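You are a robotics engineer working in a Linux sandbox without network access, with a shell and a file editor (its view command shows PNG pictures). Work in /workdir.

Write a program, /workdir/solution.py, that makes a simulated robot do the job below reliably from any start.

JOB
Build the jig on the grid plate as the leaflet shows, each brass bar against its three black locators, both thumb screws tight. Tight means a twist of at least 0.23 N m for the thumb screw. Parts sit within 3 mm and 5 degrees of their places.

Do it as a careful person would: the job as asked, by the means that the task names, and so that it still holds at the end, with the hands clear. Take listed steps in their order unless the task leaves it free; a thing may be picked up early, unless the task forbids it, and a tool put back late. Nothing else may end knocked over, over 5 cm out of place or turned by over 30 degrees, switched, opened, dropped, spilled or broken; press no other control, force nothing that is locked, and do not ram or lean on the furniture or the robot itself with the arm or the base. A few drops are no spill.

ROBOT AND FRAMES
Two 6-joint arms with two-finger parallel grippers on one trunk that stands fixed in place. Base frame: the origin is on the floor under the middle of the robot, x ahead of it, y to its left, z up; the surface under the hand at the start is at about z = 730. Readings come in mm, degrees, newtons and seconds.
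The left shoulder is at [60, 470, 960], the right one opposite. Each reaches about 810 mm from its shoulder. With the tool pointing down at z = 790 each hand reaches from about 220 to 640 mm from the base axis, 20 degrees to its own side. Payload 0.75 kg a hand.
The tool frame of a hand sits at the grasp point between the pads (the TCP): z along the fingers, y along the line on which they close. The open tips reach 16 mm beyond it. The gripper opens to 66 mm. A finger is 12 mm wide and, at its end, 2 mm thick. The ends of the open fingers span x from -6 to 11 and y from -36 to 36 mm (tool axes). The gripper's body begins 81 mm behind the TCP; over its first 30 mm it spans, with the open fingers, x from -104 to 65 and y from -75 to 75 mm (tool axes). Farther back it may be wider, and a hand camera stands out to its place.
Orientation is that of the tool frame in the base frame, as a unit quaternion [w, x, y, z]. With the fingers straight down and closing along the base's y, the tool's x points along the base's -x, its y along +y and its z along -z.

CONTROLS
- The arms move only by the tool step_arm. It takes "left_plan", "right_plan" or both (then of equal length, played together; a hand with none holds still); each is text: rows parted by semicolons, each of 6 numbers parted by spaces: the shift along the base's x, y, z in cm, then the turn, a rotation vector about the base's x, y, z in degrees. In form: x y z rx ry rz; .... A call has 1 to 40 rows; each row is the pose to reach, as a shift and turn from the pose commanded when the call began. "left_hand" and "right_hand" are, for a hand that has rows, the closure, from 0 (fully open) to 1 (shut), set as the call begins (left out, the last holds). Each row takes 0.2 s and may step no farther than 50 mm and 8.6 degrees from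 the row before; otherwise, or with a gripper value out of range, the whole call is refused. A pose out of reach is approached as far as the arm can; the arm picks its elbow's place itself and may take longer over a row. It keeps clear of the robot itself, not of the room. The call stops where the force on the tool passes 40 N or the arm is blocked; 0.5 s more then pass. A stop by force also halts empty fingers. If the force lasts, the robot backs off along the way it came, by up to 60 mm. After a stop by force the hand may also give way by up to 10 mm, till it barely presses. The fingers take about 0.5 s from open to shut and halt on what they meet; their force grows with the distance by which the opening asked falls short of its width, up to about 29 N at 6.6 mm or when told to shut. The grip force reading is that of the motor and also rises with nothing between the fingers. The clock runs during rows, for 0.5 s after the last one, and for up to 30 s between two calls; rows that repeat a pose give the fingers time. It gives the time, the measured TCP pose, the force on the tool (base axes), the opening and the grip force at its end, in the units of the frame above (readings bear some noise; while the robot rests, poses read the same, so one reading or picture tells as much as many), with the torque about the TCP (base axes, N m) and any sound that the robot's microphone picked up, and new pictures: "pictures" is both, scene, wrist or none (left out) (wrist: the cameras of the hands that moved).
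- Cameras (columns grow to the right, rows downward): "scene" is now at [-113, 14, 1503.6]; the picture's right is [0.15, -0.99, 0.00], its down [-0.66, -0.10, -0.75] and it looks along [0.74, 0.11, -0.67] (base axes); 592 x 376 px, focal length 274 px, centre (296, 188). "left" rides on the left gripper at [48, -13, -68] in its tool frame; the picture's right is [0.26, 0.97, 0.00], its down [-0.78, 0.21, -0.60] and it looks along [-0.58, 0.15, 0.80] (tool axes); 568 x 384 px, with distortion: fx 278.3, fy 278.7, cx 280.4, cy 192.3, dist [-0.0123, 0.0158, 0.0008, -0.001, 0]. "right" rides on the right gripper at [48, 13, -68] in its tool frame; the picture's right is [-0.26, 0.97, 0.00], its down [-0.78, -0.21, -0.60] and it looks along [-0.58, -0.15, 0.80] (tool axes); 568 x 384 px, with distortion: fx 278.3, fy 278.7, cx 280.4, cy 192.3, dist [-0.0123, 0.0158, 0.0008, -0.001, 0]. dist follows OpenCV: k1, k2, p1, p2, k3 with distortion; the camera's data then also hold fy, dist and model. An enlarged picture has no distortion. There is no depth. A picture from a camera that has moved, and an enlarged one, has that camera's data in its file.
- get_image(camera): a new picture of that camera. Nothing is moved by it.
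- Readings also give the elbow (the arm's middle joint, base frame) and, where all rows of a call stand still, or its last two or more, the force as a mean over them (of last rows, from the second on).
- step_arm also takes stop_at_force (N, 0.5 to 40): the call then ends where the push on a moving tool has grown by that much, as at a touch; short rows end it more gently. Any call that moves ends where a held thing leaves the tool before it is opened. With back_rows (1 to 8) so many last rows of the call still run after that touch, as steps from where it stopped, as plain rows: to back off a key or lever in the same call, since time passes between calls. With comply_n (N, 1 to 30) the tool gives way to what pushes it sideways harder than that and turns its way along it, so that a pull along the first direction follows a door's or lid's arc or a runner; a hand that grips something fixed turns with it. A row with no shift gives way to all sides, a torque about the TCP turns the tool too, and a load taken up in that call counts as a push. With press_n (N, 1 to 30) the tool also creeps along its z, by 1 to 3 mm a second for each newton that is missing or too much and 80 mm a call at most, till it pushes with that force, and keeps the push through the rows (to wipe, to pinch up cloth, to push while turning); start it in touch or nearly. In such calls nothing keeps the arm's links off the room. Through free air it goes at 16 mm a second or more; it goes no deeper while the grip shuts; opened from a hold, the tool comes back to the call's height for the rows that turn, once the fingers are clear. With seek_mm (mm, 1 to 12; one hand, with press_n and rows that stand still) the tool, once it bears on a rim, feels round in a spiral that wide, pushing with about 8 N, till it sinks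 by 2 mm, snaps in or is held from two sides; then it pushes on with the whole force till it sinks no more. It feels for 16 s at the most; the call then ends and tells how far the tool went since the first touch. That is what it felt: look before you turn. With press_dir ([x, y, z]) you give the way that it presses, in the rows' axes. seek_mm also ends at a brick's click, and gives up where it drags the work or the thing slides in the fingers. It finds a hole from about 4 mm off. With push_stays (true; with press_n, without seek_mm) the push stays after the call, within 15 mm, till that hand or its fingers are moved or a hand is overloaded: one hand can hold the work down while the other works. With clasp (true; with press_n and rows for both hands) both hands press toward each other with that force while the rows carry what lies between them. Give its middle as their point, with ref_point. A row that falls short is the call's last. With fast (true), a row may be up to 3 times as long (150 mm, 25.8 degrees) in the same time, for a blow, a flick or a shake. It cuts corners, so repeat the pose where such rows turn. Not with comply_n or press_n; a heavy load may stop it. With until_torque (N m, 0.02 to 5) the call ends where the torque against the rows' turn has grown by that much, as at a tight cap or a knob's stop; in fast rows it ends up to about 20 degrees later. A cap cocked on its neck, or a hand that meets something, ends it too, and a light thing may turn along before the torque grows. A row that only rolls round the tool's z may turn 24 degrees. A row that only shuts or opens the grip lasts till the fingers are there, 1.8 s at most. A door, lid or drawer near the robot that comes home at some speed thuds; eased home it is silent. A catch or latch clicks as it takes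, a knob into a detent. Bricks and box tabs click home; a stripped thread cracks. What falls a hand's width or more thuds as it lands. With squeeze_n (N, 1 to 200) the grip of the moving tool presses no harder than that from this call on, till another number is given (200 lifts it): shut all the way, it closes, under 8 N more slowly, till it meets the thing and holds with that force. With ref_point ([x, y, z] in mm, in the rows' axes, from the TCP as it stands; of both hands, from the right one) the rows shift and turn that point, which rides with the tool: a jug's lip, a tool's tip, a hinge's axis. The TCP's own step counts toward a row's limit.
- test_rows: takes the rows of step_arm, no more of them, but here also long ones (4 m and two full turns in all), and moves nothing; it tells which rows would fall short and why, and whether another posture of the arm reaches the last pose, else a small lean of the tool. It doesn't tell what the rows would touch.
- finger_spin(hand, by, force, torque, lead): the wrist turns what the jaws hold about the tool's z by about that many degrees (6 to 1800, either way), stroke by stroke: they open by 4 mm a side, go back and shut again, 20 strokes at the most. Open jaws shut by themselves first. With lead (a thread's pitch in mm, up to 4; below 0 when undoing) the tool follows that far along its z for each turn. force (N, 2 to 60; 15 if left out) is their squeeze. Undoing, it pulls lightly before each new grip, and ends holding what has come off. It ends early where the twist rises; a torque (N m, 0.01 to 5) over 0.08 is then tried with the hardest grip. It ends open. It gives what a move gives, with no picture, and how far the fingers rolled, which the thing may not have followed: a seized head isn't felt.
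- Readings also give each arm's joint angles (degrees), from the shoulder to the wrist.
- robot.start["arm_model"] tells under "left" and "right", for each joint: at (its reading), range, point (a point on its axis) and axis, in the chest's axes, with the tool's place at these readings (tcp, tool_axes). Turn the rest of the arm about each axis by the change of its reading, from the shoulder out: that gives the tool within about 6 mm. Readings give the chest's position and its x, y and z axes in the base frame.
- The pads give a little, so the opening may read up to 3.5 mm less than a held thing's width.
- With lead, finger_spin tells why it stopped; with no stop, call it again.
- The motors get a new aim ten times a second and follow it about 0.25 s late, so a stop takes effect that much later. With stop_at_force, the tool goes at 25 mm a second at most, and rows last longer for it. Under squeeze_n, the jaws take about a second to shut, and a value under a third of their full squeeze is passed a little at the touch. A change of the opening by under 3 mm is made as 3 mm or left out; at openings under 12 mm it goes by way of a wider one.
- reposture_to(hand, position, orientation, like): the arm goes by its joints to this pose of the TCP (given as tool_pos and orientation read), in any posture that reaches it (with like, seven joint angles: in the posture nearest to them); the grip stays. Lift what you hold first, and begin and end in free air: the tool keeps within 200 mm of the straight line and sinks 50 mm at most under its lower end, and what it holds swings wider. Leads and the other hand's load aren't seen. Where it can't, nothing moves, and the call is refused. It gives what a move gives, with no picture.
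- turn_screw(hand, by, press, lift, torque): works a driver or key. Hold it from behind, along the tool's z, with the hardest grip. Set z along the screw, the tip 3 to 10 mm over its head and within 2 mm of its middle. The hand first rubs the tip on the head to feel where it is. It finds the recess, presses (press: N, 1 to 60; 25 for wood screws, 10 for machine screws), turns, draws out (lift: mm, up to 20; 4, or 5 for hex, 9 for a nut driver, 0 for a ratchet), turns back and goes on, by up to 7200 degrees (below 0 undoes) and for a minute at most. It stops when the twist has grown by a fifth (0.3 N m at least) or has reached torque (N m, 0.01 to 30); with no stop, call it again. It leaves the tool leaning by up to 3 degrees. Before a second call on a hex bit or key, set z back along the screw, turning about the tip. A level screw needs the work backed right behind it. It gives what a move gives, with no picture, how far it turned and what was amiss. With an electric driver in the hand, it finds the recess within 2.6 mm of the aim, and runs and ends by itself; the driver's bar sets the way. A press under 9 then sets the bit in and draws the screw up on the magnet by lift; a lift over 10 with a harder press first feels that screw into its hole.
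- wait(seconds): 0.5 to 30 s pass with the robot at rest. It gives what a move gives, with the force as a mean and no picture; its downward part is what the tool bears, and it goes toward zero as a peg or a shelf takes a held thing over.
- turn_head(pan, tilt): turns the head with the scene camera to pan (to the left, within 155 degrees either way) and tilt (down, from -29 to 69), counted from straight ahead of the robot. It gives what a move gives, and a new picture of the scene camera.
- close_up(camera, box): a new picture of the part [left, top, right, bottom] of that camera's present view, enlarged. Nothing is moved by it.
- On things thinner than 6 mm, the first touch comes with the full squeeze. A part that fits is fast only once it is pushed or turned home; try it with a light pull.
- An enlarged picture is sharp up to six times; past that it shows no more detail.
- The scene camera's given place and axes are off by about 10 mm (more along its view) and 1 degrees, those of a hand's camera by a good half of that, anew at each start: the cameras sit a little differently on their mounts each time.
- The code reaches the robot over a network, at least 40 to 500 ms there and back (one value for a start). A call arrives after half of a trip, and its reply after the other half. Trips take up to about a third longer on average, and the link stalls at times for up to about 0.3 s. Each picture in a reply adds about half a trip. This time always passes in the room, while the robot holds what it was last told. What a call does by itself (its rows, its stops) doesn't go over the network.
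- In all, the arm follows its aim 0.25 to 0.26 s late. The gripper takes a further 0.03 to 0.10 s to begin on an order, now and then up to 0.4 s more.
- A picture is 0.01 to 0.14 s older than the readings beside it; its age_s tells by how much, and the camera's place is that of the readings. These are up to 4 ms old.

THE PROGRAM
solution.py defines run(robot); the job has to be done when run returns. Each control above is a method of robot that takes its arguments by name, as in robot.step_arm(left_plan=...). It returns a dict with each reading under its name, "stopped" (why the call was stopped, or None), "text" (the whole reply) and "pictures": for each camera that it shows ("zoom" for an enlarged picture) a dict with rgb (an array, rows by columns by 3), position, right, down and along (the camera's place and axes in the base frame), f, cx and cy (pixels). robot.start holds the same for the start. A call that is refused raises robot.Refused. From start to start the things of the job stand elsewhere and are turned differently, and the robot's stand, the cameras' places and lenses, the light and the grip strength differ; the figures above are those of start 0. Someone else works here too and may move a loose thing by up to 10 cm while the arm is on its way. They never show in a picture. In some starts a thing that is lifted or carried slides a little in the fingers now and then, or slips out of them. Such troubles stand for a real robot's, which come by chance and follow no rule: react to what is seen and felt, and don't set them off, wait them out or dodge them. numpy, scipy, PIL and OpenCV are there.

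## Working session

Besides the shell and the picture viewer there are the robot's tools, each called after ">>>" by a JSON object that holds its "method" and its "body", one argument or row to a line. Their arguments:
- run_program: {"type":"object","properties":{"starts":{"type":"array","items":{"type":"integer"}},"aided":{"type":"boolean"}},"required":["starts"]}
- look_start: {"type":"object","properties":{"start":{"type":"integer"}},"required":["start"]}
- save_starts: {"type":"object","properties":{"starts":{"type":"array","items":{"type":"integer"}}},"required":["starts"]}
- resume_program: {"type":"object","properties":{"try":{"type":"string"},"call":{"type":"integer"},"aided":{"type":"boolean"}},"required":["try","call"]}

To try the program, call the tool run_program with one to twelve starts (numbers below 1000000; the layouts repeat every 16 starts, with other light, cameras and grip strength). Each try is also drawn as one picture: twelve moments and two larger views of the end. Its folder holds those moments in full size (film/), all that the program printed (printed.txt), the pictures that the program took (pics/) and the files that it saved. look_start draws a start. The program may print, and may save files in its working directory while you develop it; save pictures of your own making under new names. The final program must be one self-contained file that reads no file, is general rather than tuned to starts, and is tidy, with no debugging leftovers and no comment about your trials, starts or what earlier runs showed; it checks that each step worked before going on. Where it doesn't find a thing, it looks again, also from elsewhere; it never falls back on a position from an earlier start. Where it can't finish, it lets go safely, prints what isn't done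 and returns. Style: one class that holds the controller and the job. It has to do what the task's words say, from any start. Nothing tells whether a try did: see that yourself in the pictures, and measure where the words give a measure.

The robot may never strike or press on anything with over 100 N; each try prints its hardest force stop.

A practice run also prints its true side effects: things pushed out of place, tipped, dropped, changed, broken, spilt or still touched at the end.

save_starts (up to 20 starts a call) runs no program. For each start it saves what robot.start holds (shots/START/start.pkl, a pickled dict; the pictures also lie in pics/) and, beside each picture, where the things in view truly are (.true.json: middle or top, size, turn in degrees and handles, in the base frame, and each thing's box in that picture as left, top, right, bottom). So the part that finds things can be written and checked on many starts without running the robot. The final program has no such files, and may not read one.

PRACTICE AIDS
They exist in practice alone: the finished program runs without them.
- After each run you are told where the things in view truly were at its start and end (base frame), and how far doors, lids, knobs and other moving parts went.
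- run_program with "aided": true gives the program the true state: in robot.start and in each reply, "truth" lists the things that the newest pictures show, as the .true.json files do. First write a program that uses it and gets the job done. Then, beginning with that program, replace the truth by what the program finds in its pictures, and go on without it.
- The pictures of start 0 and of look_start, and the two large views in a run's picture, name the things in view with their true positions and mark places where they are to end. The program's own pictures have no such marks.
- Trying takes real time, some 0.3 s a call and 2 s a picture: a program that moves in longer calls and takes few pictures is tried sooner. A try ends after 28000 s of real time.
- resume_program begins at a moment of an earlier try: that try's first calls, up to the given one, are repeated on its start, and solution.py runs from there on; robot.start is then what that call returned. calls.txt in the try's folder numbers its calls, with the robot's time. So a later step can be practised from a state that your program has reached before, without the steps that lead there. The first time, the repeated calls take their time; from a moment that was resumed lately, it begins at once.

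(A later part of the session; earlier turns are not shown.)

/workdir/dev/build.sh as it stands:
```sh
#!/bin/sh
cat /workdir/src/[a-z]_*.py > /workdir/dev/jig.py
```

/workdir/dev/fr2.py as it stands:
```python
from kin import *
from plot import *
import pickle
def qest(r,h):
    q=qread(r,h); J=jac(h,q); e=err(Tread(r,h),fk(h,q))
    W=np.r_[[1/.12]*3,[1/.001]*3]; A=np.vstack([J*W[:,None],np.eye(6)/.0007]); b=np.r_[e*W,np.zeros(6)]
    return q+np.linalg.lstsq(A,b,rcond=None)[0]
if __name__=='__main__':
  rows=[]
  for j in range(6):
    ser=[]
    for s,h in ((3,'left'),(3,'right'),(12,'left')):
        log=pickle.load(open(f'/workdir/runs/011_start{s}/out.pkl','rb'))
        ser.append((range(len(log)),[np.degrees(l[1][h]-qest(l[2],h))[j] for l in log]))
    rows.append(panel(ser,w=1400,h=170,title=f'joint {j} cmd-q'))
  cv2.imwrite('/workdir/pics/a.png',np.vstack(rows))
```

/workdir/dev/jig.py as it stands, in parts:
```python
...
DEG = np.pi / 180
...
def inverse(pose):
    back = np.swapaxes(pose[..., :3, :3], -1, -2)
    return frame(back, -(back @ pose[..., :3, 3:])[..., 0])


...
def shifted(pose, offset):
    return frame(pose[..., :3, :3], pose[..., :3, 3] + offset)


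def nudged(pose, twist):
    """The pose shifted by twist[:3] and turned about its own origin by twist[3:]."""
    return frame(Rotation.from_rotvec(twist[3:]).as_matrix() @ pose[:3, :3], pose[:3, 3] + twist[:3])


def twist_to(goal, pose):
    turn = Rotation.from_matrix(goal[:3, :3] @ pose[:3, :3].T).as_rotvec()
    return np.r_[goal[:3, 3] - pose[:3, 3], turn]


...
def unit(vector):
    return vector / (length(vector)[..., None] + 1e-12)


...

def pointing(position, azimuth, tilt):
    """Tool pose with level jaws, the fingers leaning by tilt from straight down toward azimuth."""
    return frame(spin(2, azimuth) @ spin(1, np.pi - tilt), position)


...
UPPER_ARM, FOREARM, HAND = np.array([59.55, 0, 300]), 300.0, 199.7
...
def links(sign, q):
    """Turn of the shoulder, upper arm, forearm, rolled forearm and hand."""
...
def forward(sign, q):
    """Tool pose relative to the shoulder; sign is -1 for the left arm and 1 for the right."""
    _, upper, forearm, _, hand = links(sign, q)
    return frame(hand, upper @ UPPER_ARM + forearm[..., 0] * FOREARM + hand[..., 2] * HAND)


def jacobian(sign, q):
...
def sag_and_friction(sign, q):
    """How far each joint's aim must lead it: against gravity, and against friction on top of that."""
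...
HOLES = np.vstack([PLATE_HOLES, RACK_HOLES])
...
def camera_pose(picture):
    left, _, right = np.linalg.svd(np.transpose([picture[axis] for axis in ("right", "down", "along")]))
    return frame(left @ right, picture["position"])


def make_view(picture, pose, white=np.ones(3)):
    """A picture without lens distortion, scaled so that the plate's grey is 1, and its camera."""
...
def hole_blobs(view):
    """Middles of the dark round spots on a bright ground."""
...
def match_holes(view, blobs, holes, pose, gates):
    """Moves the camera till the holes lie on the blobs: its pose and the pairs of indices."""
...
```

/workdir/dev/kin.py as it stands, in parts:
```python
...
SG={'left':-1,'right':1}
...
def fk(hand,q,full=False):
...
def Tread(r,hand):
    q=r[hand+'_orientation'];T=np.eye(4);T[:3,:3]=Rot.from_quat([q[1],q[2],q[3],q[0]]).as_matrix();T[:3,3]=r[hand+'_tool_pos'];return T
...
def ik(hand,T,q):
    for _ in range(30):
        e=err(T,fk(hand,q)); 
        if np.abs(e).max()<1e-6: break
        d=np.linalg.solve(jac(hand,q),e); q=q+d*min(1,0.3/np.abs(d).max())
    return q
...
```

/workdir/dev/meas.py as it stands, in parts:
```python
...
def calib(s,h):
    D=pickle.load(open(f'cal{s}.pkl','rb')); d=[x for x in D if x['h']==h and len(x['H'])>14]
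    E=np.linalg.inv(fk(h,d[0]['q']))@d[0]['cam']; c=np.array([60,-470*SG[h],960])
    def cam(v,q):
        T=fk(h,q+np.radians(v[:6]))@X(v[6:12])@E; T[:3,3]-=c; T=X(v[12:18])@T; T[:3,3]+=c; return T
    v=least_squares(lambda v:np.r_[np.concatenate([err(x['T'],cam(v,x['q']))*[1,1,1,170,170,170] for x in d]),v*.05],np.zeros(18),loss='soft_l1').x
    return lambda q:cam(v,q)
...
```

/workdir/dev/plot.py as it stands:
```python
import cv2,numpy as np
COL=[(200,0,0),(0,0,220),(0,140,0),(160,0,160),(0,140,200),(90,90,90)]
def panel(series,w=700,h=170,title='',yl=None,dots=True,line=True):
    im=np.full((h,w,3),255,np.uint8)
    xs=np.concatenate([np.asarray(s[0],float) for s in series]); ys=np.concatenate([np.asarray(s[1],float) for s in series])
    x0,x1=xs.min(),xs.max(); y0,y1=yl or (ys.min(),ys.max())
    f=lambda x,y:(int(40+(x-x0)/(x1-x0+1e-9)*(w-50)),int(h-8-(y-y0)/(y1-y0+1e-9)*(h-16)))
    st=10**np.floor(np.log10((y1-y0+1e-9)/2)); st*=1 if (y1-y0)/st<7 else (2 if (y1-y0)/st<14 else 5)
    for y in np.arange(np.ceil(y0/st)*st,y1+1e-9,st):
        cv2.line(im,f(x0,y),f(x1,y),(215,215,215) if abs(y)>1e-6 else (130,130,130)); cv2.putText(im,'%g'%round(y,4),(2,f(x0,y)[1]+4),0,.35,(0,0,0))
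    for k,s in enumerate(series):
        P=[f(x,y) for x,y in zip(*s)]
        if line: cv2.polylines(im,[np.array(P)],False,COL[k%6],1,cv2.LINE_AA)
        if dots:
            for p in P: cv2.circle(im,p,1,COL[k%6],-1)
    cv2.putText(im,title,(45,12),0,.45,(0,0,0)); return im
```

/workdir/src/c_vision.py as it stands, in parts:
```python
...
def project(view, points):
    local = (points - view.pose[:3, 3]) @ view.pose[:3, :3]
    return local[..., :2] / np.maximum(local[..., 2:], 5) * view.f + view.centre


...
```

```bash
cd /workdir/dev; cat > t4.py <<'E'
from jig import *
import kin,pickle
from fr2 import qest
np.set_printoptions(precision=2,suppress=True,linewidth=200)
from meas import calib
EF=pickle.load(open('E.pkl','rb'));k=0
for s in (0,5,7):
  px,py,log=pickle.load(open(f'../runs/010_start{s}/out.pkl','rb'))
  if s==0: print([type(x) for x in log[0]],len(log))
  for h in kin.SG:
    C=calib(s,h); sg=kin.SG[h]; c=np.array([60,-470*sg,960]); Q=[];H=[];U=[];I=[]
    for l in log:
        if h not in [x for x in l if isinstance(x,str)]: continue
        r=[x for x in l if isinstance(x,dict) and 'clock' in x][0]; p=[x for x in l if isinstance(x,dict) and 'rgb' in x]
        p=p[0] if p else r['pictures'][h]
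        q=qest(r,h); v=make_view(p,C(q)); B=hole_blobs(v); W=HOLES+[px,py,762]
        T,i,j=match_holes(v,B,W,v.pose,(3,2,1))
        if len(i)<12: continue
        I+=[len(Q)]*len(i);Q.append(q);H.append(W[i]);U.append(B[j]); E=inverse(kin.Tread(r,h))@camera_pose(p)
    Q=np.array(Q);H=np.vstack(H);U=np.vstack(U);I=np.array(I)
    S=np.r_[[3*DEG]*6,[8]*3,[1*DEG]*3,[5]*3,[.4*DEG]*3,.01,3,3,.02,.02,2,2,.3]
    def res(x,mask):
        v=x*S*mask; T=forward(sg,Q+v[:6]); _,up,fo,_,_=links(sg,Q+v[:6]); T=shifted(T,up@unit(UPPER_ARM)*v[23]+fo[...,0]*v[24])
        T=inverse(shifted(nudged(np.eye(4),v[6:12])@T@nudged(E,v[12:18]),c))[I]
        L=np.einsum('nij,nj->ni',T[:,:3,:3],H+np.outer(H[:,2]<760,Z)*v[25])+T[:,:3,3]; u=L[:,:2]/L[:,2:]; r2=(u**2).sum(1)[:,None]
        u=u*(1+v[21]*r2+v[22]*r2**2)*278.3*(1+v[18])+[280.4,192.3]+v[19:21]
        return np.r_[(u-U).ravel()/.3,x]
    print(s,h,len(Q),len(H),'rack',(H[:,2]<760).sum())
    for name,on in (('base',[]),('f',[18]),('f+c+k',[18,19,20,21,22,25]),('all',range(18,26))):
        mask=np.r_[np.ones(18),np.zeros(8)]; mask[list(on)]=1
        r=least_squares(res,np.zeros(26),args=(mask,),loss='soft_l1'); v=r.x*S
        print('  ',name.ljust(6),'rms %.3f'%(np.sqrt((r.fun[:-26]**2).mean())*.3),'vs finger',twist_to(EF[k],nudged(E,v[12:18]))[:3],v[18:]*[100,1,1,100,100,1,1,1])
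    k+=1
E
time python3 t4.py 2>&1 | tail -32
```

```text
[<class 'str'>, <class 'dict'>, <class 'dict'>] 123
Traceback (most recent call last):
  File "/workdir/dev/t4.py", line 14, in <module>
    r=[x for x in l if isinstance(x,dict) and 'clock' in x][0]; p=[x for x in l if isinstance(x,dict) and 'rgb' in x]
      ~~~~~~~~~~~~~~~~~~~~~~~~~~~~~~~~~~~~~~~~~~~~~~~~~~~~~^^^
IndexError: list index out of range
real	0m0.757s
user	0m0.906s
sys	0m0.044s
```

```bash
cd /workdir/dev; sed -n 1,14p fit1.py | cut -c1-220
```

```text
from vis0 import *
import pickle
np.set_printoptions(precision=1,suppress=True,linewidth=200)
for s in (0,5,7):
    px,py,log=pickle.load(open(f'/workdir/runs/010_start{s}/out.pkl','rb'))
    H=np.array([[px+30*r,py+30*c,762.] for r in range(-2,3) for c in range(-4,5)])
    out=[]
    for l in log:
        if l[0]!='pic': last=l[2]; continue
        _,cmd,r,h=l; p=r['pictures'][h]; r=last
        T,Hs,Bs,rms,K=fitplate(p,H)
        e=err(T,camT(p)); e[3:]*=57.3
        q=ik(h,Tread(r,h),qread(r,h)); qc=ik(h,cmd[h],q)
        if s==0: print(h[0],len(Hs),'%.2f'%rms,e,np.degrees(q),np.degrees(qc-q))
```

```bash
cd /workdir/dev; python3 - <<'E'
s=open('t4.py').read()
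a=s.index("        if h not in [x"); b=s.index("        q=qest")
s=s[:a]+"        if l[0]!='pic': r=l[2]; continue\n        if l[3]!=h: continue\n        p=l[2]['pictures'][h]\n"+s[b:]
s=s.replace("  if s==0: print([type(x) for x in log[0]],len(log))\n","")
open('t4.py','w').write(s)
E
time python3 t4.py 2>&1 | tail -32
```

```text
0 left 19 676 rack 32
   base   rms 0.729 vs finger [ 2.5 -1.8  2.6] [0. 0. 0. 0. 0. 0. 0. 0.]
   f      rms 0.730 vs finger [ 2.7 -1.8  1.6] [-0.4  0.   0.   0.   0.   0.   0.   0. ]
   f+c+k  rms 0.725 vs finger [ 2.7 -1.7  1.7] [-0.4 -0.4  0.6 -0.1 -0.1  0.   0.   0.6]
   all    rms 0.736 vs finger [ 2.4 -1.6  1.8] [-0.3 -0.7  0.6 -0.  -0.1 -0.3  0.7  0.6]
0 right 20 793 rack 30
   base   rms 0.396 vs finger [0.5 0.5 1.9] [0. 0. 0. 0. 0. 0. 0. 0.]
   f      rms 0.396 vs finger [0.4 0.5 2. ] [0.1 0.  0.  0.  0.  0.  0.  0. ]
   f+c+k  rms 0.390 vs finger [0.4 0.6 1.2] [-0.1 -0.1 -0.3 -0.3  0.   0.   0.   0.5]
   all    rms 0.376 vs finger [-0.1  0.6  0.2] [-0.4 -0.3 -0.9 -0.3  0.  -2.  -0.5  0.7]
5 left 20 788 rack 16
   base   rms 0.327 vs finger [-0.2 -0.4  0.5] [0. 0. 0. 0. 0. 0. 0. 0.]
   f      rms 0.323 vs finger [ 0.  -0.5 -0.1] [-0.3  0.   0.   0.   0.   0.   0.   0. ]
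   f+c+k  rms 0.317 vs finger [-0.1 -0.4  0.1] [-0.2 -0.6 -0.3  0.1  0.1  0.   0.   0.3]
   all    rms 0.306 vs finger [ 0.1 -0.5 -0.4] [-0.3 -0.5 -0.6  0.   0.  -0.5  0.8  0.3]
5 right 20 765 rack 16
   base   rms 0.408 vs finger [0.8 0.3 1.9] [0. 0. 0. 0. 0. 0. 0. 0.]
   f      rms 0.398 vs finger [1.  0.4 0.7] [-0.5  0.   0.   0.   0.   0.   0.   0. ]
   f+c+k  rms 0.390 vs finger [ 1.   0.3 -0.3] [-0.6  0.2 -2.1  0.2 -0.2  0.   0.   0.5]
   all    rms 0.359 vs finger [ 0.7  0.1 -0.4] [-0.7 -0.2 -3.   0.2 -0.3 -2.1 -1.5  0.6]
7 left 20 786 rack 34
   base   rms 1.100 vs finger [ 2.1 -1.2 -1.9] [0. 0. 0. 0. 0. 0. 0. 0.]
   f      rms 1.083 vs finger [ 2.8 -1.6 -4. ] [-1.  0.  0.  0.  0.  0.  0.  0.]
   f+c+k  rms 1.068 vs finger [ 4.  -2.1 -6.6] [-1.1  0.8 -5.1 -2.3  1.8  0.   0.  -0. ]
   all    rms 1.002 vs finger [ 5.4 -2.3 -8.8] [-1.1  0.6 -5.3 -2.1  1.7  1.8  5.7 -0.1]
7 right 19 624 rack 32
   base   rms 1.085 vs finger [ 2.9 -1.2  3.9] [0. 0. 0. 0. 0. 0. 0. 0.]
   f      rms 1.085 vs finger [ 3.3 -1.   3.2] [-0.4  0.   0.   0.   0.   0.   0.   0. ]
   f+c+k  rms 1.075 vs finger [ 3.3 -1.4  3.9] [-0.2  1.1  2.2 -0.6  0.2  0.   0.   0.7]
   all    rms 1.032 vs finger [ 4.3 -1.1  4. ] [-0.2  1.6  1.9 -0.2  0.1  3.9  1.4  0.6]
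real	0m8.450s
user	0m12.313s
sys	0m0.205s
```

```bash
cd /workdir/dev; python3 - <<'E'
s=open('t4.py').read()
s=s.replace("for s in (0,5,7):","for s in (7,):").replace("EF=pickle.load(open('E.pkl','rb'));k=0","EF=pickle.load(open('E.pkl','rb'));k=4")
s=s.replace("(('base',[]),('f',[18]),('f+c+k',[18,19,20,21,22,25]),('all',range(18,26)))","(('base',[]),)")
s=s.replace("    k+=1","""    e=r.fun[:-26].reshape(-1,2)*.3
    for i,q in enumerate(Q):
        T=shifted(nudged(np.eye(4),v[6:12])@forward(sg,q+v[:6])@nudged(E,v[12:18]),c); w=Record(f=278.3,centre=np.array([280.4,192.3]),pose=T)
        P,a,b=match_holes(w,U[I==i],H[I==i],T,(6,6)); d=twist_to(P,T); w.pose=P
        print(i,(I==i).sum(),e[I==i].mean(0),'pnp %.2f'%(project(w,H[I==i])-U[I==i]).std(),d[:3],d[3:]@forward(sg,q)[:3,:3]/DEG,(q/DEG).round().astype(int))
    k+=1""")
open('t5.py','w').write(s)
E
python3 t5.py
```

```text
7 left 20 786 rack 34
   base   rms 1.100 vs finger [ 2.1 -1.2 -1.9] [0. 0. 0. 0. 0. 0. 0. 0.]
0 44 [0.6 0.5] pnp 0.10 [ 1.5  2.4 -1.4] [ 0.2 -0.5 -0. ] [ 17  28  75  22  66 -74]
1 38 [0.8 1. ] pnp 0.17 [0.  0.  1.3] [-0.2  0.  -0.1] [39 22 84  1 60  7]
2 35 [-0.4  0.2] pnp 0.17 [-0.2 -0.7 -0.5] [-0.2 -0.1  0.4] [ 45  29  95 -30  19  45]
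3 32 [ 0.4 -1.7] pnp 0.17 [-1.9 -0.   0.1] [ 0.   0.1 -0.5] [ 45  23 112 -20   9  22]
4 36 [ 0.3 -0.8] pnp 0.17 [0.4 0.1 0.8] [0.  0.3 0.1] [39 38 65 -2 57  1]
5 43 [-0.6 -0.6] pnp 0.15 [-2.   0.9  0. ] [ 0.1 -0.2 -0.2] [ 35  14 103  10  40 -19]
6 45 [-0.2  2.3] pnp 0.23 [ 0.6 -0.9  0.6] [-0.2 -0.1 -0. ] [ 48  30  90 -21  28  31]
7 45 [ 1. -0.] pnp 0.21 [-0.1 -2.9  1.4] [-0.7  0.2 -0.3] [ 56  36  73 -28  57  77]
8 38 [-2.1  0.4] pnp 0.15 [-1.2  0.3  0.5] [ 0.4 -0.3 -0.2] [ 35  -1 118  20  43 -35]
9 31 [-0.7  1.6] pnp 0.18 [ 0.6 -1.4  0.4] [-0.2  0.  -0.1] [40 43 66 -4 49 22]
10 41 [-0.3 -0.4] pnp 0.14 [ 0.5  2.6 -2.1] [ 0.2 -0.5  0.2] [ 15  37  75  40  71 -90]
11 45 [ 1.4 -0.7] pnp 0.16 [-0.9  2.1 -0.4] [-0.2 -0.1 -0. ] [ 31   5 108  11  48 -36]
12 38 [0.3 2.1] pnp 0.12 [ 1.2  1.4 -1.4] [ 0.2 -0.7 -0.1] [ 12  34  79  41  63 -88]
13 44 [ 0.9 -0.7] pnp 0.11 [-0.3  2.3 -1.6] [-0.  -0.4 -0.2] [ 20  19  98  41  50 -84]
14 39 [0.6 0.2] pnp 0.16 [ 1.8 -3.   2.1] [-0.8  0.3 -0. ] [ 54  44  46 -20  82  80]
15 46 [-0.7 -0.3] pnp 0.19 [-0.2  1.   1.2] [0.2 0.1 0.2] [ 57   1 119 -37  29  41]
16 47 [-1.1 -0.5] pnp 0.20 [ 0.4 -0.   0.2] [ 0.3  0.1 -0.1] [40 15 98 -4 34  3]
17 37 [-0.8  0.6] pnp 0.12 [-0.9  1.4 -0.2] [ 0.1 -0.4 -0. ] [ 28   5 121  44  29 -80]
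18 29 [-1.4  0.5] pnp 0.14 [-1.6  0.5 -1.4] [ 0.1 -0.5 -0.1] [  5  14 110  50  60 -93]
19 33 [ 0.2 -1.9] pnp 0.11 [-0.7  1.7 -2. ] [ 0.2 -0.2 -0.3] [ 19  18 110  46  37 -92]
7 right 19 624 rack 32
   base   rms 1.085 vs finger [ 2.9 -1.2  3.9] [0. 0. 0. 0. 0. 0. 0. 0.]
0 16 [-0.7  0.5] pnp 0.17 [-1.9  1.4 -1.2] [ 0.5 -0.2  0.2] [ 16  23  97  41  60 -85]
1 41 [0.3 1.1] pnp 0.19 [ 0.3 -0.8  0.7] [-0.2 -0.1  0. ] [ 49  44  47 -10  72  17]
2 39 [ 0.9 -0.6] pnp 0.18 [ 0.2 -0.6 -1.8] [-0.3 -0.3 -0. ] [46 45 64 -4 42  4]
3 29 [2.4 0.2] pnp 0.17 [-2.2  0.9 -0.7] [ 0.  -0.3  0. ] [ 21  32  77  40  64 -68]
4 30 [-4.   0.3] pnp 0.18 [ 1.  -1.  -0.7] [ 0.5 -0.1 -0. ] [ 33  40  74  26  46 -40]
5 44 [-2.  -0.2] pnp 0.17 [ 0.5 -1.1 -0.5] [ 0.2 -0.  -0.1] [45 26 87  0 34  5]
6 41 [-0.1  0.2] pnp 0.18 [ 1.  -0.5  0.5] [-0.1  0.1 -0.2] [ 60  27  89 -26  35  41]
7 36 [ 0.  -1.9] pnp 0.25 [-1.8 -0.2  0.5] [-0.1  0.2  0.2] [ 56  25  89 -19  47  45]
8 26 [ 0.4 -0.3] pnp 0.17 [-1.2 -0.3  1.9] [-0.   0.2  0.2] [ 19  41  53  21  86 -82]
9 26 [-1.  -0.4] pnp 0.17 [-1.  -0.2 -0.9] [ 0.3 -0.1  0.1] [ 26  11 103  30  39 -55]
10 28 [-0.   0.8] pnp 0.17 [ 0.4 -0.2 -0.3] [-0.1 -0.3  0.2] [ 40  10 107  28  35 -46]
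11 31 [0.4 0.6] pnp 0.19 [ 1.2  0.5 -0.3] [-0.1 -0.1 -0. ] [ 46  30  94  15  22 -18]
12 17 [-0.1 -0.7] pnp 0.20 [-0.9 -0.7 -1.1] [-0.1 -0.3  0.2] [ 45   7 122  39  15 -47]
13 39 [-0.5 -0.4] pnp 0.17 [ 0.5 -0.8  0.4] [-0.1  0.1 -0. ] [ 31  38  64  18  68 -48]
14 42 [-0.7 -0.3] pnp 0.20 [-0.3  0.7 -0.5] [ 0.3 -0.1  0. ] [ 55  49  54 -25  61  66]
15 13 [1.1 0.3] pnp 0.20 [-0.8  0.8 -0.6] [ 0.1 -0.1 -0. ] [ 27  13 116  45  31 -85]
16 38 [-0.3 -0.5] pnp 0.17 [ 0.6 -0.3  2. ] [-0.3  0.2  0.2] [ 51  18  88   1  57 -10]
17 48 [1.1 0.4] pnp 0.24 [0.6 1.6 1. ] [0.1 0.1 0.1] [ 64  43  61 -37  66  76]
18 40 [0.6 0.1] pnp 0.11 [ 0.1 -0.4  0. ] [-0.2 -0.1 -0. ] [ 36  41  54  11  68 -29]
```

```bash
cd /workdir/dev; python3 fit2.py | grep -E "START|\+base|\+sin" | cut -c1-250
```

```text
START 0 left 19
   +base rms [0.39 0.32 0.64 0.08 0.08 0.07] off [ 0.3   0.52 -0.18 -1.98  0.1  -0.11] he [ 4.16 -3.43 -1.85  0.14  0.34  0.11] [-0.    0.   -0.02 -0.08  0.19  1.08] [ 0.41  0.14  2.93 -0.01 -0.19 -0.31]
   +sin rms [0.32 0.27 0.39 0.08 0.08 0.07] off [ 0.21  0.56  0.27 -2.27  0.55 -0.09] he [ 4.4  -3.39 -2.37  0.15  0.4   0.09] [-0.    0.21 -0.12 -0.17  0.06  1.48] [ 0.06 -1.76 -0.18 -0.19 -0.29 -0.12]
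START 0 right 20
   +base rms [0.27 0.28 0.33 0.1  0.08 0.08] off [-0.65  0.36 -0.2   4.   -2.21  1.08] he [-2.7   6.93  5.78 -0.5  -0.65  1.06] [-0.   -0.02  0.06  0.05  0.41 -0.36] [-6.44 -4.15  2.97  0.42  0.05 -0.65]
   +sin rms [0.24 0.23 0.28 0.08 0.06 0.06] off [-0.6   0.56 -0.01  4.02 -2.21  1.06] he [-2.34  7.28  4.59 -0.59 -0.56  1.04] [-0.   -0.28  0.16 -0.94 -0.19 -2.58] [-0.06  1.55 -0.21 -0.49 -0.33  0.03]
START 5 left 20
   +base rms [0.32 0.3  0.27 0.08 0.06 0.08] off [-0.11  0.12  0.17  0.44  1.04  4.25] he [ 2.12 -5.42 -7.69 -0.32  0.42 -4.26] [ 0.   -0.01 -0.02  0.17  0.14  0.06] [ 4.08  1.36  2.94 -0.14  0.1   0.12]
   +sin rms [0.32 0.29 0.27 0.08 0.06 0.07] off [-0.28  0.05  0.22  0.47  1.5   4.25] he [ 2.39 -5.33 -7.7  -0.33  0.48 -4.25] [-0.    0.08 -0.11  0.01  0.13 -0.02] [ 0.18 -0.63  0.14 -0.22 -0.3  -0.16]
START 5 right 20
   +base rms [0.41 0.25 0.3  0.11 0.08 0.05] off [ 0.1   0.72 -0.81 -0.87 -0.67 -0.26] he [-0.19  1.9  -1.96 -0.08 -0.04 -0.25] [-0.   -0.02  0.25 -0.05 -0.11 -1.35] [-1.6   1.17  1.14  0.1  -0.47  0.1 ]
   +sin rms [0.32 0.21 0.27 0.11 0.08 0.04] off [ 0.05  1.26 -1.27 -1.3   0.93 -0.2 ] he [-0.07  1.98 -1.88 -0.04 -0.05 -0.2 ] [ 0.   -0.08  0.26 -0.05 -0.27  1.12] [ 0.05  0.2   0.55 -0.06 -1.32  0.02]
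START 7 left 20
   +base rms [0.68 0.47 0.38 0.12 0.17 0.19] off [-0.11 -0.46  0.81  0.9   1.14  1.15] he [ 0.64 -3.07  6.89 -0.12  0.67 -1.15] [ 0.    0.02 -0.18 -0.38 -0.39 -1.68] [ 6.24  0.87 -1.51  0.02 -0.03  0.11]
   +sin rms [0.5  0.45 0.34 0.12 0.15 0.17] off [ 0.4  -0.04 -0.19  0.38  1.15  1.15] he [-0.65 -3.02  9.63 -0.17  0.41 -1.16] [-0.   -0.16  0.2   0.9   0.05 -5.47] [-0.22  1.56 -0.21  0.77 -0.    0.32]
START 7 right 16
   +base rms [0.47 0.43 0.57 0.17 0.14 0.07] off [ 0.19 -1.43  0.83 -1.75  1.59 -1.16] he [ 9.44  4.95  1.74  0.17  0.48 -1.22] [-0.    0.04 -0.04 -1.15 -0.76 -6.14] [ 8.55  3.8  -4.9  -0.2   0.45  0.18]
   +sin rms [0.49 0.4  0.37 0.13 0.11 0.08] off [ 0.18  0.67 -3.29 -1.9   2.48 -1.12] he [ 9.62  4.69  2.98  0.22  0.53 -1.17] [-0.   -0.04  0.76 -1.14 -1.1  -3.91] [-0.23  0.49  0.67 -0.19 -0.62 -0.06]
```

```bash
cd /workdir/dev; cat > t6.py <<'E'
from jig import *
import kin,pickle
from fr2 import qest
np.set_printoptions(precision=2,suppress=True,linewidth=200)
from meas import calib
def grav(h,q):
    T,P,A=kin.fk(h,q,True)
    pts=[(0.8,(P[1]+P[2])/2,2),(0.9,P[2]+0.45*(P[3]-P[2]),3),(0.8,P[3]+100*T[:3,2]-8*T[:3,0],6)]
    tau=np.zeros(6)
    for m,c,n in pts:
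        for j in range(n): tau[j]+=A[j]@np.cross((c-P[j])/1000,[0,0,-9.81*m])
    return tau
EF=pickle.load(open('E.pkl','rb'));k=0
for s in (0,5,7):
  px,py,log=pickle.load(open(f'../runs/010_start{s}/out.pkl','rb'))
  for h in kin.SG:
    C=calib(s,h); sg=kin.SG[h]; c=np.array([60,-470*sg,960]); Q=[];H=[];U=[];I=[];D=[];G=[];age=[]
    for l in log:
        if l[0]!='pic': r=l[2]; continue
        if l[3]!=h: continue
        p=l[2]['pictures'][h]
        q=qest(r,h); v=make_view(p,C(q)); B=hole_blobs(v); W=HOLES[:45]+[px,py,762]
        T,i,j=match_holes(v,B,W,v.pose,(3,2,1))
        if len(i)<12: continue
        I+=[len(Q)]*len(i);Q.append(q);H.append(W[i]);U.append(B[j]); E=inverse(kin.Tread(r,h))@camera_pose(p)
        D.append((kin.ik(h,l[1][h],q)-q-sag_and_friction(sg,q)[0])/DEG); G.append(grav(h,q))
    Q=np.array(Q);H=np.vstack(H);U=np.vstack(U);I=np.array(I);D=np.array(D);G=np.array(G)
    S=np.r_[[3*DEG]*6,[8]*3,[1*DEG]*3,[5]*3,[.4*DEG]*3]
    def res(x,dq=0):
        v=x*S; T=inverse(shifted(nudged(np.eye(4),v[6:12])@forward(sg,Q+dq+v[:6])@nudged(E,v[12:18]),c))[I]
        L=np.einsum('nij,nj->ni',T[:,:3,:3],H)+T[:,:3,3]
        return np.r_[(L[:,:2]/L[:,2:]*278.3+[280.4,192.3]-U).ravel(),x*.3]
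    r=least_squares(res,np.zeros(18)); A=r.jac; b=-r.fun
    feats={'g':G,'sg':np.tanh(G/.01),'dir':np.sign(D),'dev':D,'gain':Q,'sin':np.sin(Q),'cos':np.cos(Q)}
    cols={(n,j):(res(r.x,np.outer(F[:,j],np.eye(6)[j])*1e-5)-r.fun)*1e5*DEG for n,F in feats.items() for j in range(6) if abs(F[:,j]).max()>1e-3}
    txt='%d %s %.2f'%(s,h,b.std()); used=[]
    for it in range(5):
        best=min(cols,key=lambda n:np.linalg.lstsq(np.c_[A,cols[n]],b,rcond=None)[1].sum() or 1e9); A=np.c_[A,cols.pop(best)]; used.append(best); x=np.linalg.lstsq(A,b,rcond=None)[0]
        txt+=' | %s%d %.2f'%(*best,(b-A@x).std())
    v=(r.x+x[:18])*S
    print(txt,x[18:],'vs finger',twist_to(EF[k],nudged(E,v[12:18]))[:3]); k+=1
E
python3 t6.py
```

```text
0 left 0.68 | sin2 0.58 | g1 0.55 | dir4 0.52 | cos3 0.51 | sg3 0.48 [-0.5 -0.1 -0.   0.5 -0.1] vs finger [ 0.  -1.2 -1.3]
0 right 0.38 | dir0 0.34 | sin4 0.33 | dev3 0.33 | dev4 0.31 | gain0 0.31 [ 0.  -0.2 -0.1 -0.  -0.1] vs finger [-1.8  0.4 -1.1]
5 left 0.30 | dev5 0.28 | cos1 0.28 | dev3 0.27 | g4 0.26 | dev0 0.26 [-0.1  0.3 -0.  -0.2  0. ] vs finger [-0.4 -0.7  0.6]
5 right 0.39 | gain2 0.37 | dir1 0.35 | sin4 0.34 | gain4 0.32 | dev3 0.31 [-0.3  0.  -1.1  0.5 -0. ] vs finger [-0.5 -0.   0.7]
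7 left 1.00 | dev2 0.94 | dev0 0.89 | dev4 0.86 | sg3 0.83 | dir3 0.81 [ 0.1 -0.1  0.2  0.1  0.2] vs finger [ 1.5 -0.6 -3.7]
7 right 1.00 | dev0 0.92 | dev3 0.87 | dir3 0.78 | dev2 0.76 | dir1 0.74 [-0.1  0.2 -0.2  0.1  0. ] vs finger [ 0.2  0.8 -0.5]
```

```bash
cd /workdir/dev; cat > t7.py <<'E'
from jig import *
import kin,pickle
np.set_printoptions(precision=2,suppress=True,linewidth=200)
for s in (0,5,7):
  px,py,log=pickle.load(open(f'../runs/010_start{s}/out.pkl','rb'))
  for h in kin.SG:
    Es=[];age=[]
    for l in log:
        if l[0]!='pic': r=l[2]; continue
        if l[3]!=h: continue
        p=l[2]['pictures'][h]; Es.append(inverse(kin.Tread(r,h))@camera_pose(p)); age.append(p['age_s'])
    d=np.array([twist_to(E,Es[0]) for E in Es])/[1,1,1,DEG,DEG,DEG]
    print(s,h,d.std(0),np.mean(age))
print(p['right'],repr(p['right']),p['position'].tolist(),p['right'].tolist())
E
python3 t7.py; head -12 ../runs/010_start7/calls.txt; grep -n "def go" -A12 ../runs/010_start7/solution.py | cut -c1-200
```

```text
0 left [0.46 0.4  0.51 0.12 0.14 0.11] 0.11850000000000001
0 right [0.38 0.47 0.38 0.13 0.09 0.12] 0.12370000000000003
5 left [0.51 0.42 0.44 0.14 0.1  0.15] 0.1186
5 right [0.38 0.31 0.43 0.1  0.12 0.1 ] 0.11680000000000001
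7 left [0.95 0.65 0.48 0.15 0.14 0.2 ] 0.13205
7 right [0.68 0.59 0.59 0.18 0.14 0.11] 0.12455000000000001
[-0.74  0.66  0.13] array([-0.74,  0.66,  0.13]) [481.8, -144.4, 984.9] [-0.743, 0.6571, 0.1262]
1 2.1 s step_arm
2 5.4 s step_arm
3 5.8 s get_image
4 8.4 s step_arm
5 8.8 s get_image
6 10.7 s step_arm
7 11.1 s get_image
8 12.6 s step_arm
9 13.0 s get_image
10 14.7 s step_arm
11 15.0 s get_image
12 17.0 s step_arm
8:    def go(T,**kw):
9-        n=1;d={}
10-        for h in T:
11-            d[h]=err(T[h],cmd[h]); n=max(n,int(max(np.linalg.norm(d[h][:3])/40,np.degrees(np.linalg.norm(d[h][3:]))/7.5))+1)
12-        for h in T:
13-            kw[h+'_plan']=';'.join('%.4f %.4f %.4f %.4f %.4f %.4f'%(tuple(d[h][:3]*(i+1)/n/10)+tuple(np.degrees(d[h][3:])*(i+1)/n)) for i in range(n))
14-            cmd[h]=T[h]
15-        r=robot.step_arm(**kw); r.pop('truth',None)
16-        log.append(('move',dict(cmd),r)); 
17-        if r['stopped']: print(r['stopped'])
18-        return r
19-    tr=[t for t in s['truth'] if t['name']=='locator' and t['centre'][2]==763 and t['yaw']==-90]
20-    px=tr[0]['centre'][0]-1; 
```

```bash
cd /workdir/dev; cat > t8.py <<'E'
from jig import *
import kin,pickle
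from fr2 import qest
np.set_printoptions(precision=2,suppress=True,linewidth=200)
for s,h in ((3,'left'),(12,'right')):
    log=pickle.load(open(f'../runs/011_start{s}/out.pkl','rb'))
    for a,b in list(zip(log,log[1:]))[:48]:
        if b[0]=='wait': print(s,a[0],a[3],'then wait',b[3],'dt %.2f'%(b[2]['clock']-a[2]['clock']),twist_to(kin.Tread(b[2],h),kin.Tread(a[2],h))[:3],(qest(b[2],h)-qest(a[2],h))/DEG)
E
python3 t8.py
python3 - <<'E'
s=open('/workdir/dev/t6.py').read()
s=s.replace("q=qest(r,h); v=make_view","q=kin.ik(h,camera_pose(p)@inverse(E0),qest(r,h)); v=make_view").replace("    for l in log:\n","    r0=pickle.load(open(f'../shots/{s}/start.pkl','rb')); E0=inverse(kin.Tread(r0,h))@camera_pose(r0['pictures'][h])\n    for l in log:\n").replace("E=inverse(kin.Tread(r,h))@camera_pose(p)","E=E0")
open('/workdir/dev/t6b.py','w').write(s)
E
python3 t6b.py
```

```text
3 move 15 then wait 0.5 dt 1.20 [-0.1  0.1 -0.3] [-0.01  0.03  0.04 -0.2  -0.08  0.1 ]
3 wait 0.5 then wait 1 dt 1.70 [-0.2  0.2 -0.2] [-0.01 -0.01  0.06 -0.   -0.02 -0.  ]
3 wait 1 then wait 2 dt 2.70 [-0.5  0.4 -0.9] [-0.    0.04  0.1  -0.12 -0.01  0.18]
3 move 1 then wait 1 dt 1.70 [-0.4 -0.2  0. ] [ 0.04 -0.06  0.27  0.19 -0.5  -0.2 ]
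3 wait 1 then wait 2 dt 2.70 [-0.5 -0.1  0. ] [ 0.04 -0.02  0.07  0.01 -0.07  0.01]
3 move 3 then wait 1 dt 1.70 [ 0.4 -0.1  0.1] [-0.01  0.06 -0.09  0.07  0.01 -0.03]
3 move 3 then wait 1 dt 1.60 [-0.3 -0.1  0.3] [ 0.06 -0.09  0.06 -0.57 -0.    0.43]
3 move 3 then wait 1 dt 1.70 [-0.2  0.   0. ] [ 0.01 -0.03  0.05  0.   -0.02  0.  ]
3 move 3 then wait 1 dt 1.70 [ 0.3 -0.2  0.5] [ 0.   -0.04 -0.06 -0.18  0.06  0.12]
3 move 3 then wait 1 dt 1.70 [-1.1  0.2 -0.4] [ 0.03 -0.09  0.18  1.29 -0.01 -1.21]
3 move 20 then wait 0.5 dt 1.20 [ 0.  -0.4 -0.1] [ 0.01  0.07 -0.12  0.12  0.1  -0.06]
3 wait 0.5 then wait 1 dt 1.70 [ 0.1 -0.3 -0.1] [ 0.02  0.05 -0.09 -0.01  0.05 -0.03]
12 move 15 then wait 0.5 dt 1.10 [ 0.  -0.2 -0.2] [-0.02  0.01  0.02 -0.29 -0.03  0.11]
12 wait 0.5 then wait 1 dt 1.70 [-0.2 -0.3 -0.3] [-0.01  0.01  0.04 -0.03  0.    0.07]
12 wait 1 then wait 2 dt 2.60 [-0.2 -0.2 -0.3] [-0.02  0.03  0.04  0.01 -0.    0.01]
12 move 1 then wait 1 dt 1.60 [-0.3  0.1  0. ] [ 0.03 -0.04  0.03  0.01  0.04  0.01]
12 wait 1 then wait 2 dt 2.70 [-0.5  0.   0.1] [ 0.03 -0.04  0.05  0.01  0.02  0.01]
12 move 3 then wait 1 dt 1.60 [0.6 0.1 0.1] [-0.06  0.03 -0.06  0.32 -0.02 -0.18]
12 move 3 then wait 1 dt 1.60 [-0.2 -0.1 -0.2] [ 0.   -0.01  0.05  0.3  -0.01 -0.  ]
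12 move 3 then wait 1 dt 1.60 [0.6 0.1 0.5] [-0.03  0.   -0.06 -0.38 -0.07  0.12]
12 move 3 then wait 1 dt 1.60 [-0.2  0.   0.2] [ 0.01 -0.06  0.03  0.1   0.01  0.  ]
12 move 3 then wait 1 dt 1.60 [0.4 0.  0.1] [-0.03  0.01 -0.06 -0.12  0.05 -0.02]
12 move 20 then wait 0.5 dt 1.10 [0.1 0.3 0.1] [ 0.02  0.03 -0.07  0.    0.02  0.  ]
12 wait 0.5 then wait 1 dt 1.70 [-0.1  0.2  0.2] [ 0.02 -0.01 -0.01  0.    0.    0.  ]
0 left 0.83 | sg3 0.67 | dir0 0.60 | cos3 0.53 | g1 0.49 | dev0 0.47 [-0.3  0.1  0.9 -0.1 -0. ] vs finger [-1.2 -2.8 -1.4]
0 right 0.84 | g3 0.78 | sin3 0.74 | dev4 0.71 | dir0 0.67 | dir4 0.64 [-2.4 -1.1 -0.2  0.1  0.1] vs finger [-0.8 -0.5  4.8]
5 left 0.70 | dev5 0.67 | sg4 0.63 | cos1 0.61 | dir3 0.59 | sin1 0.57 [-0.2 -0.1  1.2 -0.2  0.5] vs finger [ 0.8 -1.   1.5]
5 right 0.85 | dev3 0.78 | dir4 0.74 | dir2 0.71 | sg4 0.69 | sin3 0.67 [-0.2 -0.2 -0.1  0.1 -0.5] vs finger [1.6 0.7 3.7]
7 left 0.20 | gain5 0.20 | dev2 0.19 | dev4 0.19 | dev3 0.18 | dev1 0.17 [-0.1 -0.  -0.1 -0.  -0. ] vs finger [ 1.4 -0.5 -0.1]
7 right 0.25 | dev1 0.23 | dev2 0.22 | sin4 0.21 | g4 0.20 | dir5 0.20 [-0.  -0.   0.1 -0.1 -0. ] vs finger [-0.3 -0.9  1.7]
```

```bash
cd /workdir/dev
cat > t9.py <<'E'
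from jig import *
import kin,pickle
from fr2 import qest
np.set_printoptions(precision=2,suppress=True,linewidth=200)
for s,h in ((3,'left'),(3,'right'),(12,'left'),(12,'right')):
    log=pickle.load(open(f'../runs/011_start{s}/out.pkl','rb')); sg=kin.SG[h]; D=[];Tq=[]
    for l in log:
        r=l[2]; q=qest(r,h); J=jacobian(sg,q); J[:3]/=1000
        Tq.append(J.T@np.r_[r[h+'_contact_force'],r[h+'_ft_torque']]); D.append(l[1][h]-q-sag_and_friction(sg,q)[0])
    D=np.array(D);Tq=np.array(Tq)
    print(s,h,'k',np.array([np.polyfit(D[:,j],Tq[:,j],1)[0] for j in range(6)]),'corr',np.array([np.corrcoef(D[:,j],Tq[:,j])[0,1] for j in range(6)]),'tau sd',Tq.std(0),'dev sd',D.std(0)/DEG)
E
python3 t9.py; head -4 ../runs/011_start3/calls.txt
```

```text
3 left k [ -32.1   -92.39 -239.79   -0.52  -18.78   -0.05] corr [-0.58 -0.68 -0.86 -0.08 -0.08 -0.02] tau sd [0.32 1.33 1.99 0.15 1.02 0.07] dev sd [0.33 0.56 0.41 1.34 0.26 1.4 ]
3 right k [ -28.53  -77.92 -249.99   -0.04   -4.45   -0.15] corr [-0.43 -0.57 -0.88 -0.01 -0.01 -0.09] tau sd [0.36 1.29 2.26 0.15 1.17 0.07] dev sd [0.31 0.54 0.46 2.21 0.22 2.27]
12 left k [ -36.58  -71.66 -251.16   -0.42   -6.7    -0.09] corr [-0.57 -0.63 -0.91 -0.09 -0.02 -0.03] tau sd [0.37 1.16 2.24 0.13 1.23 0.1 ] dev sd [0.33 0.59 0.47 1.55 0.22 1.55]
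12 right k [ -47.19  -64.49 -254.22   -0.08   -1.39   -0.28] corr [-0.64 -0.62 -0.88 -0.03 -0.01 -0.11] tau sd [0.4  1.03 2.06 0.11 1.13 0.1 ] dev sd [0.31 0.56 0.41 2.02 0.26 2.06]
1 2.1 s reposture_to
2 3.8 s reposture_to
3 5.5 s wait
4 9.3 s step_arm
```

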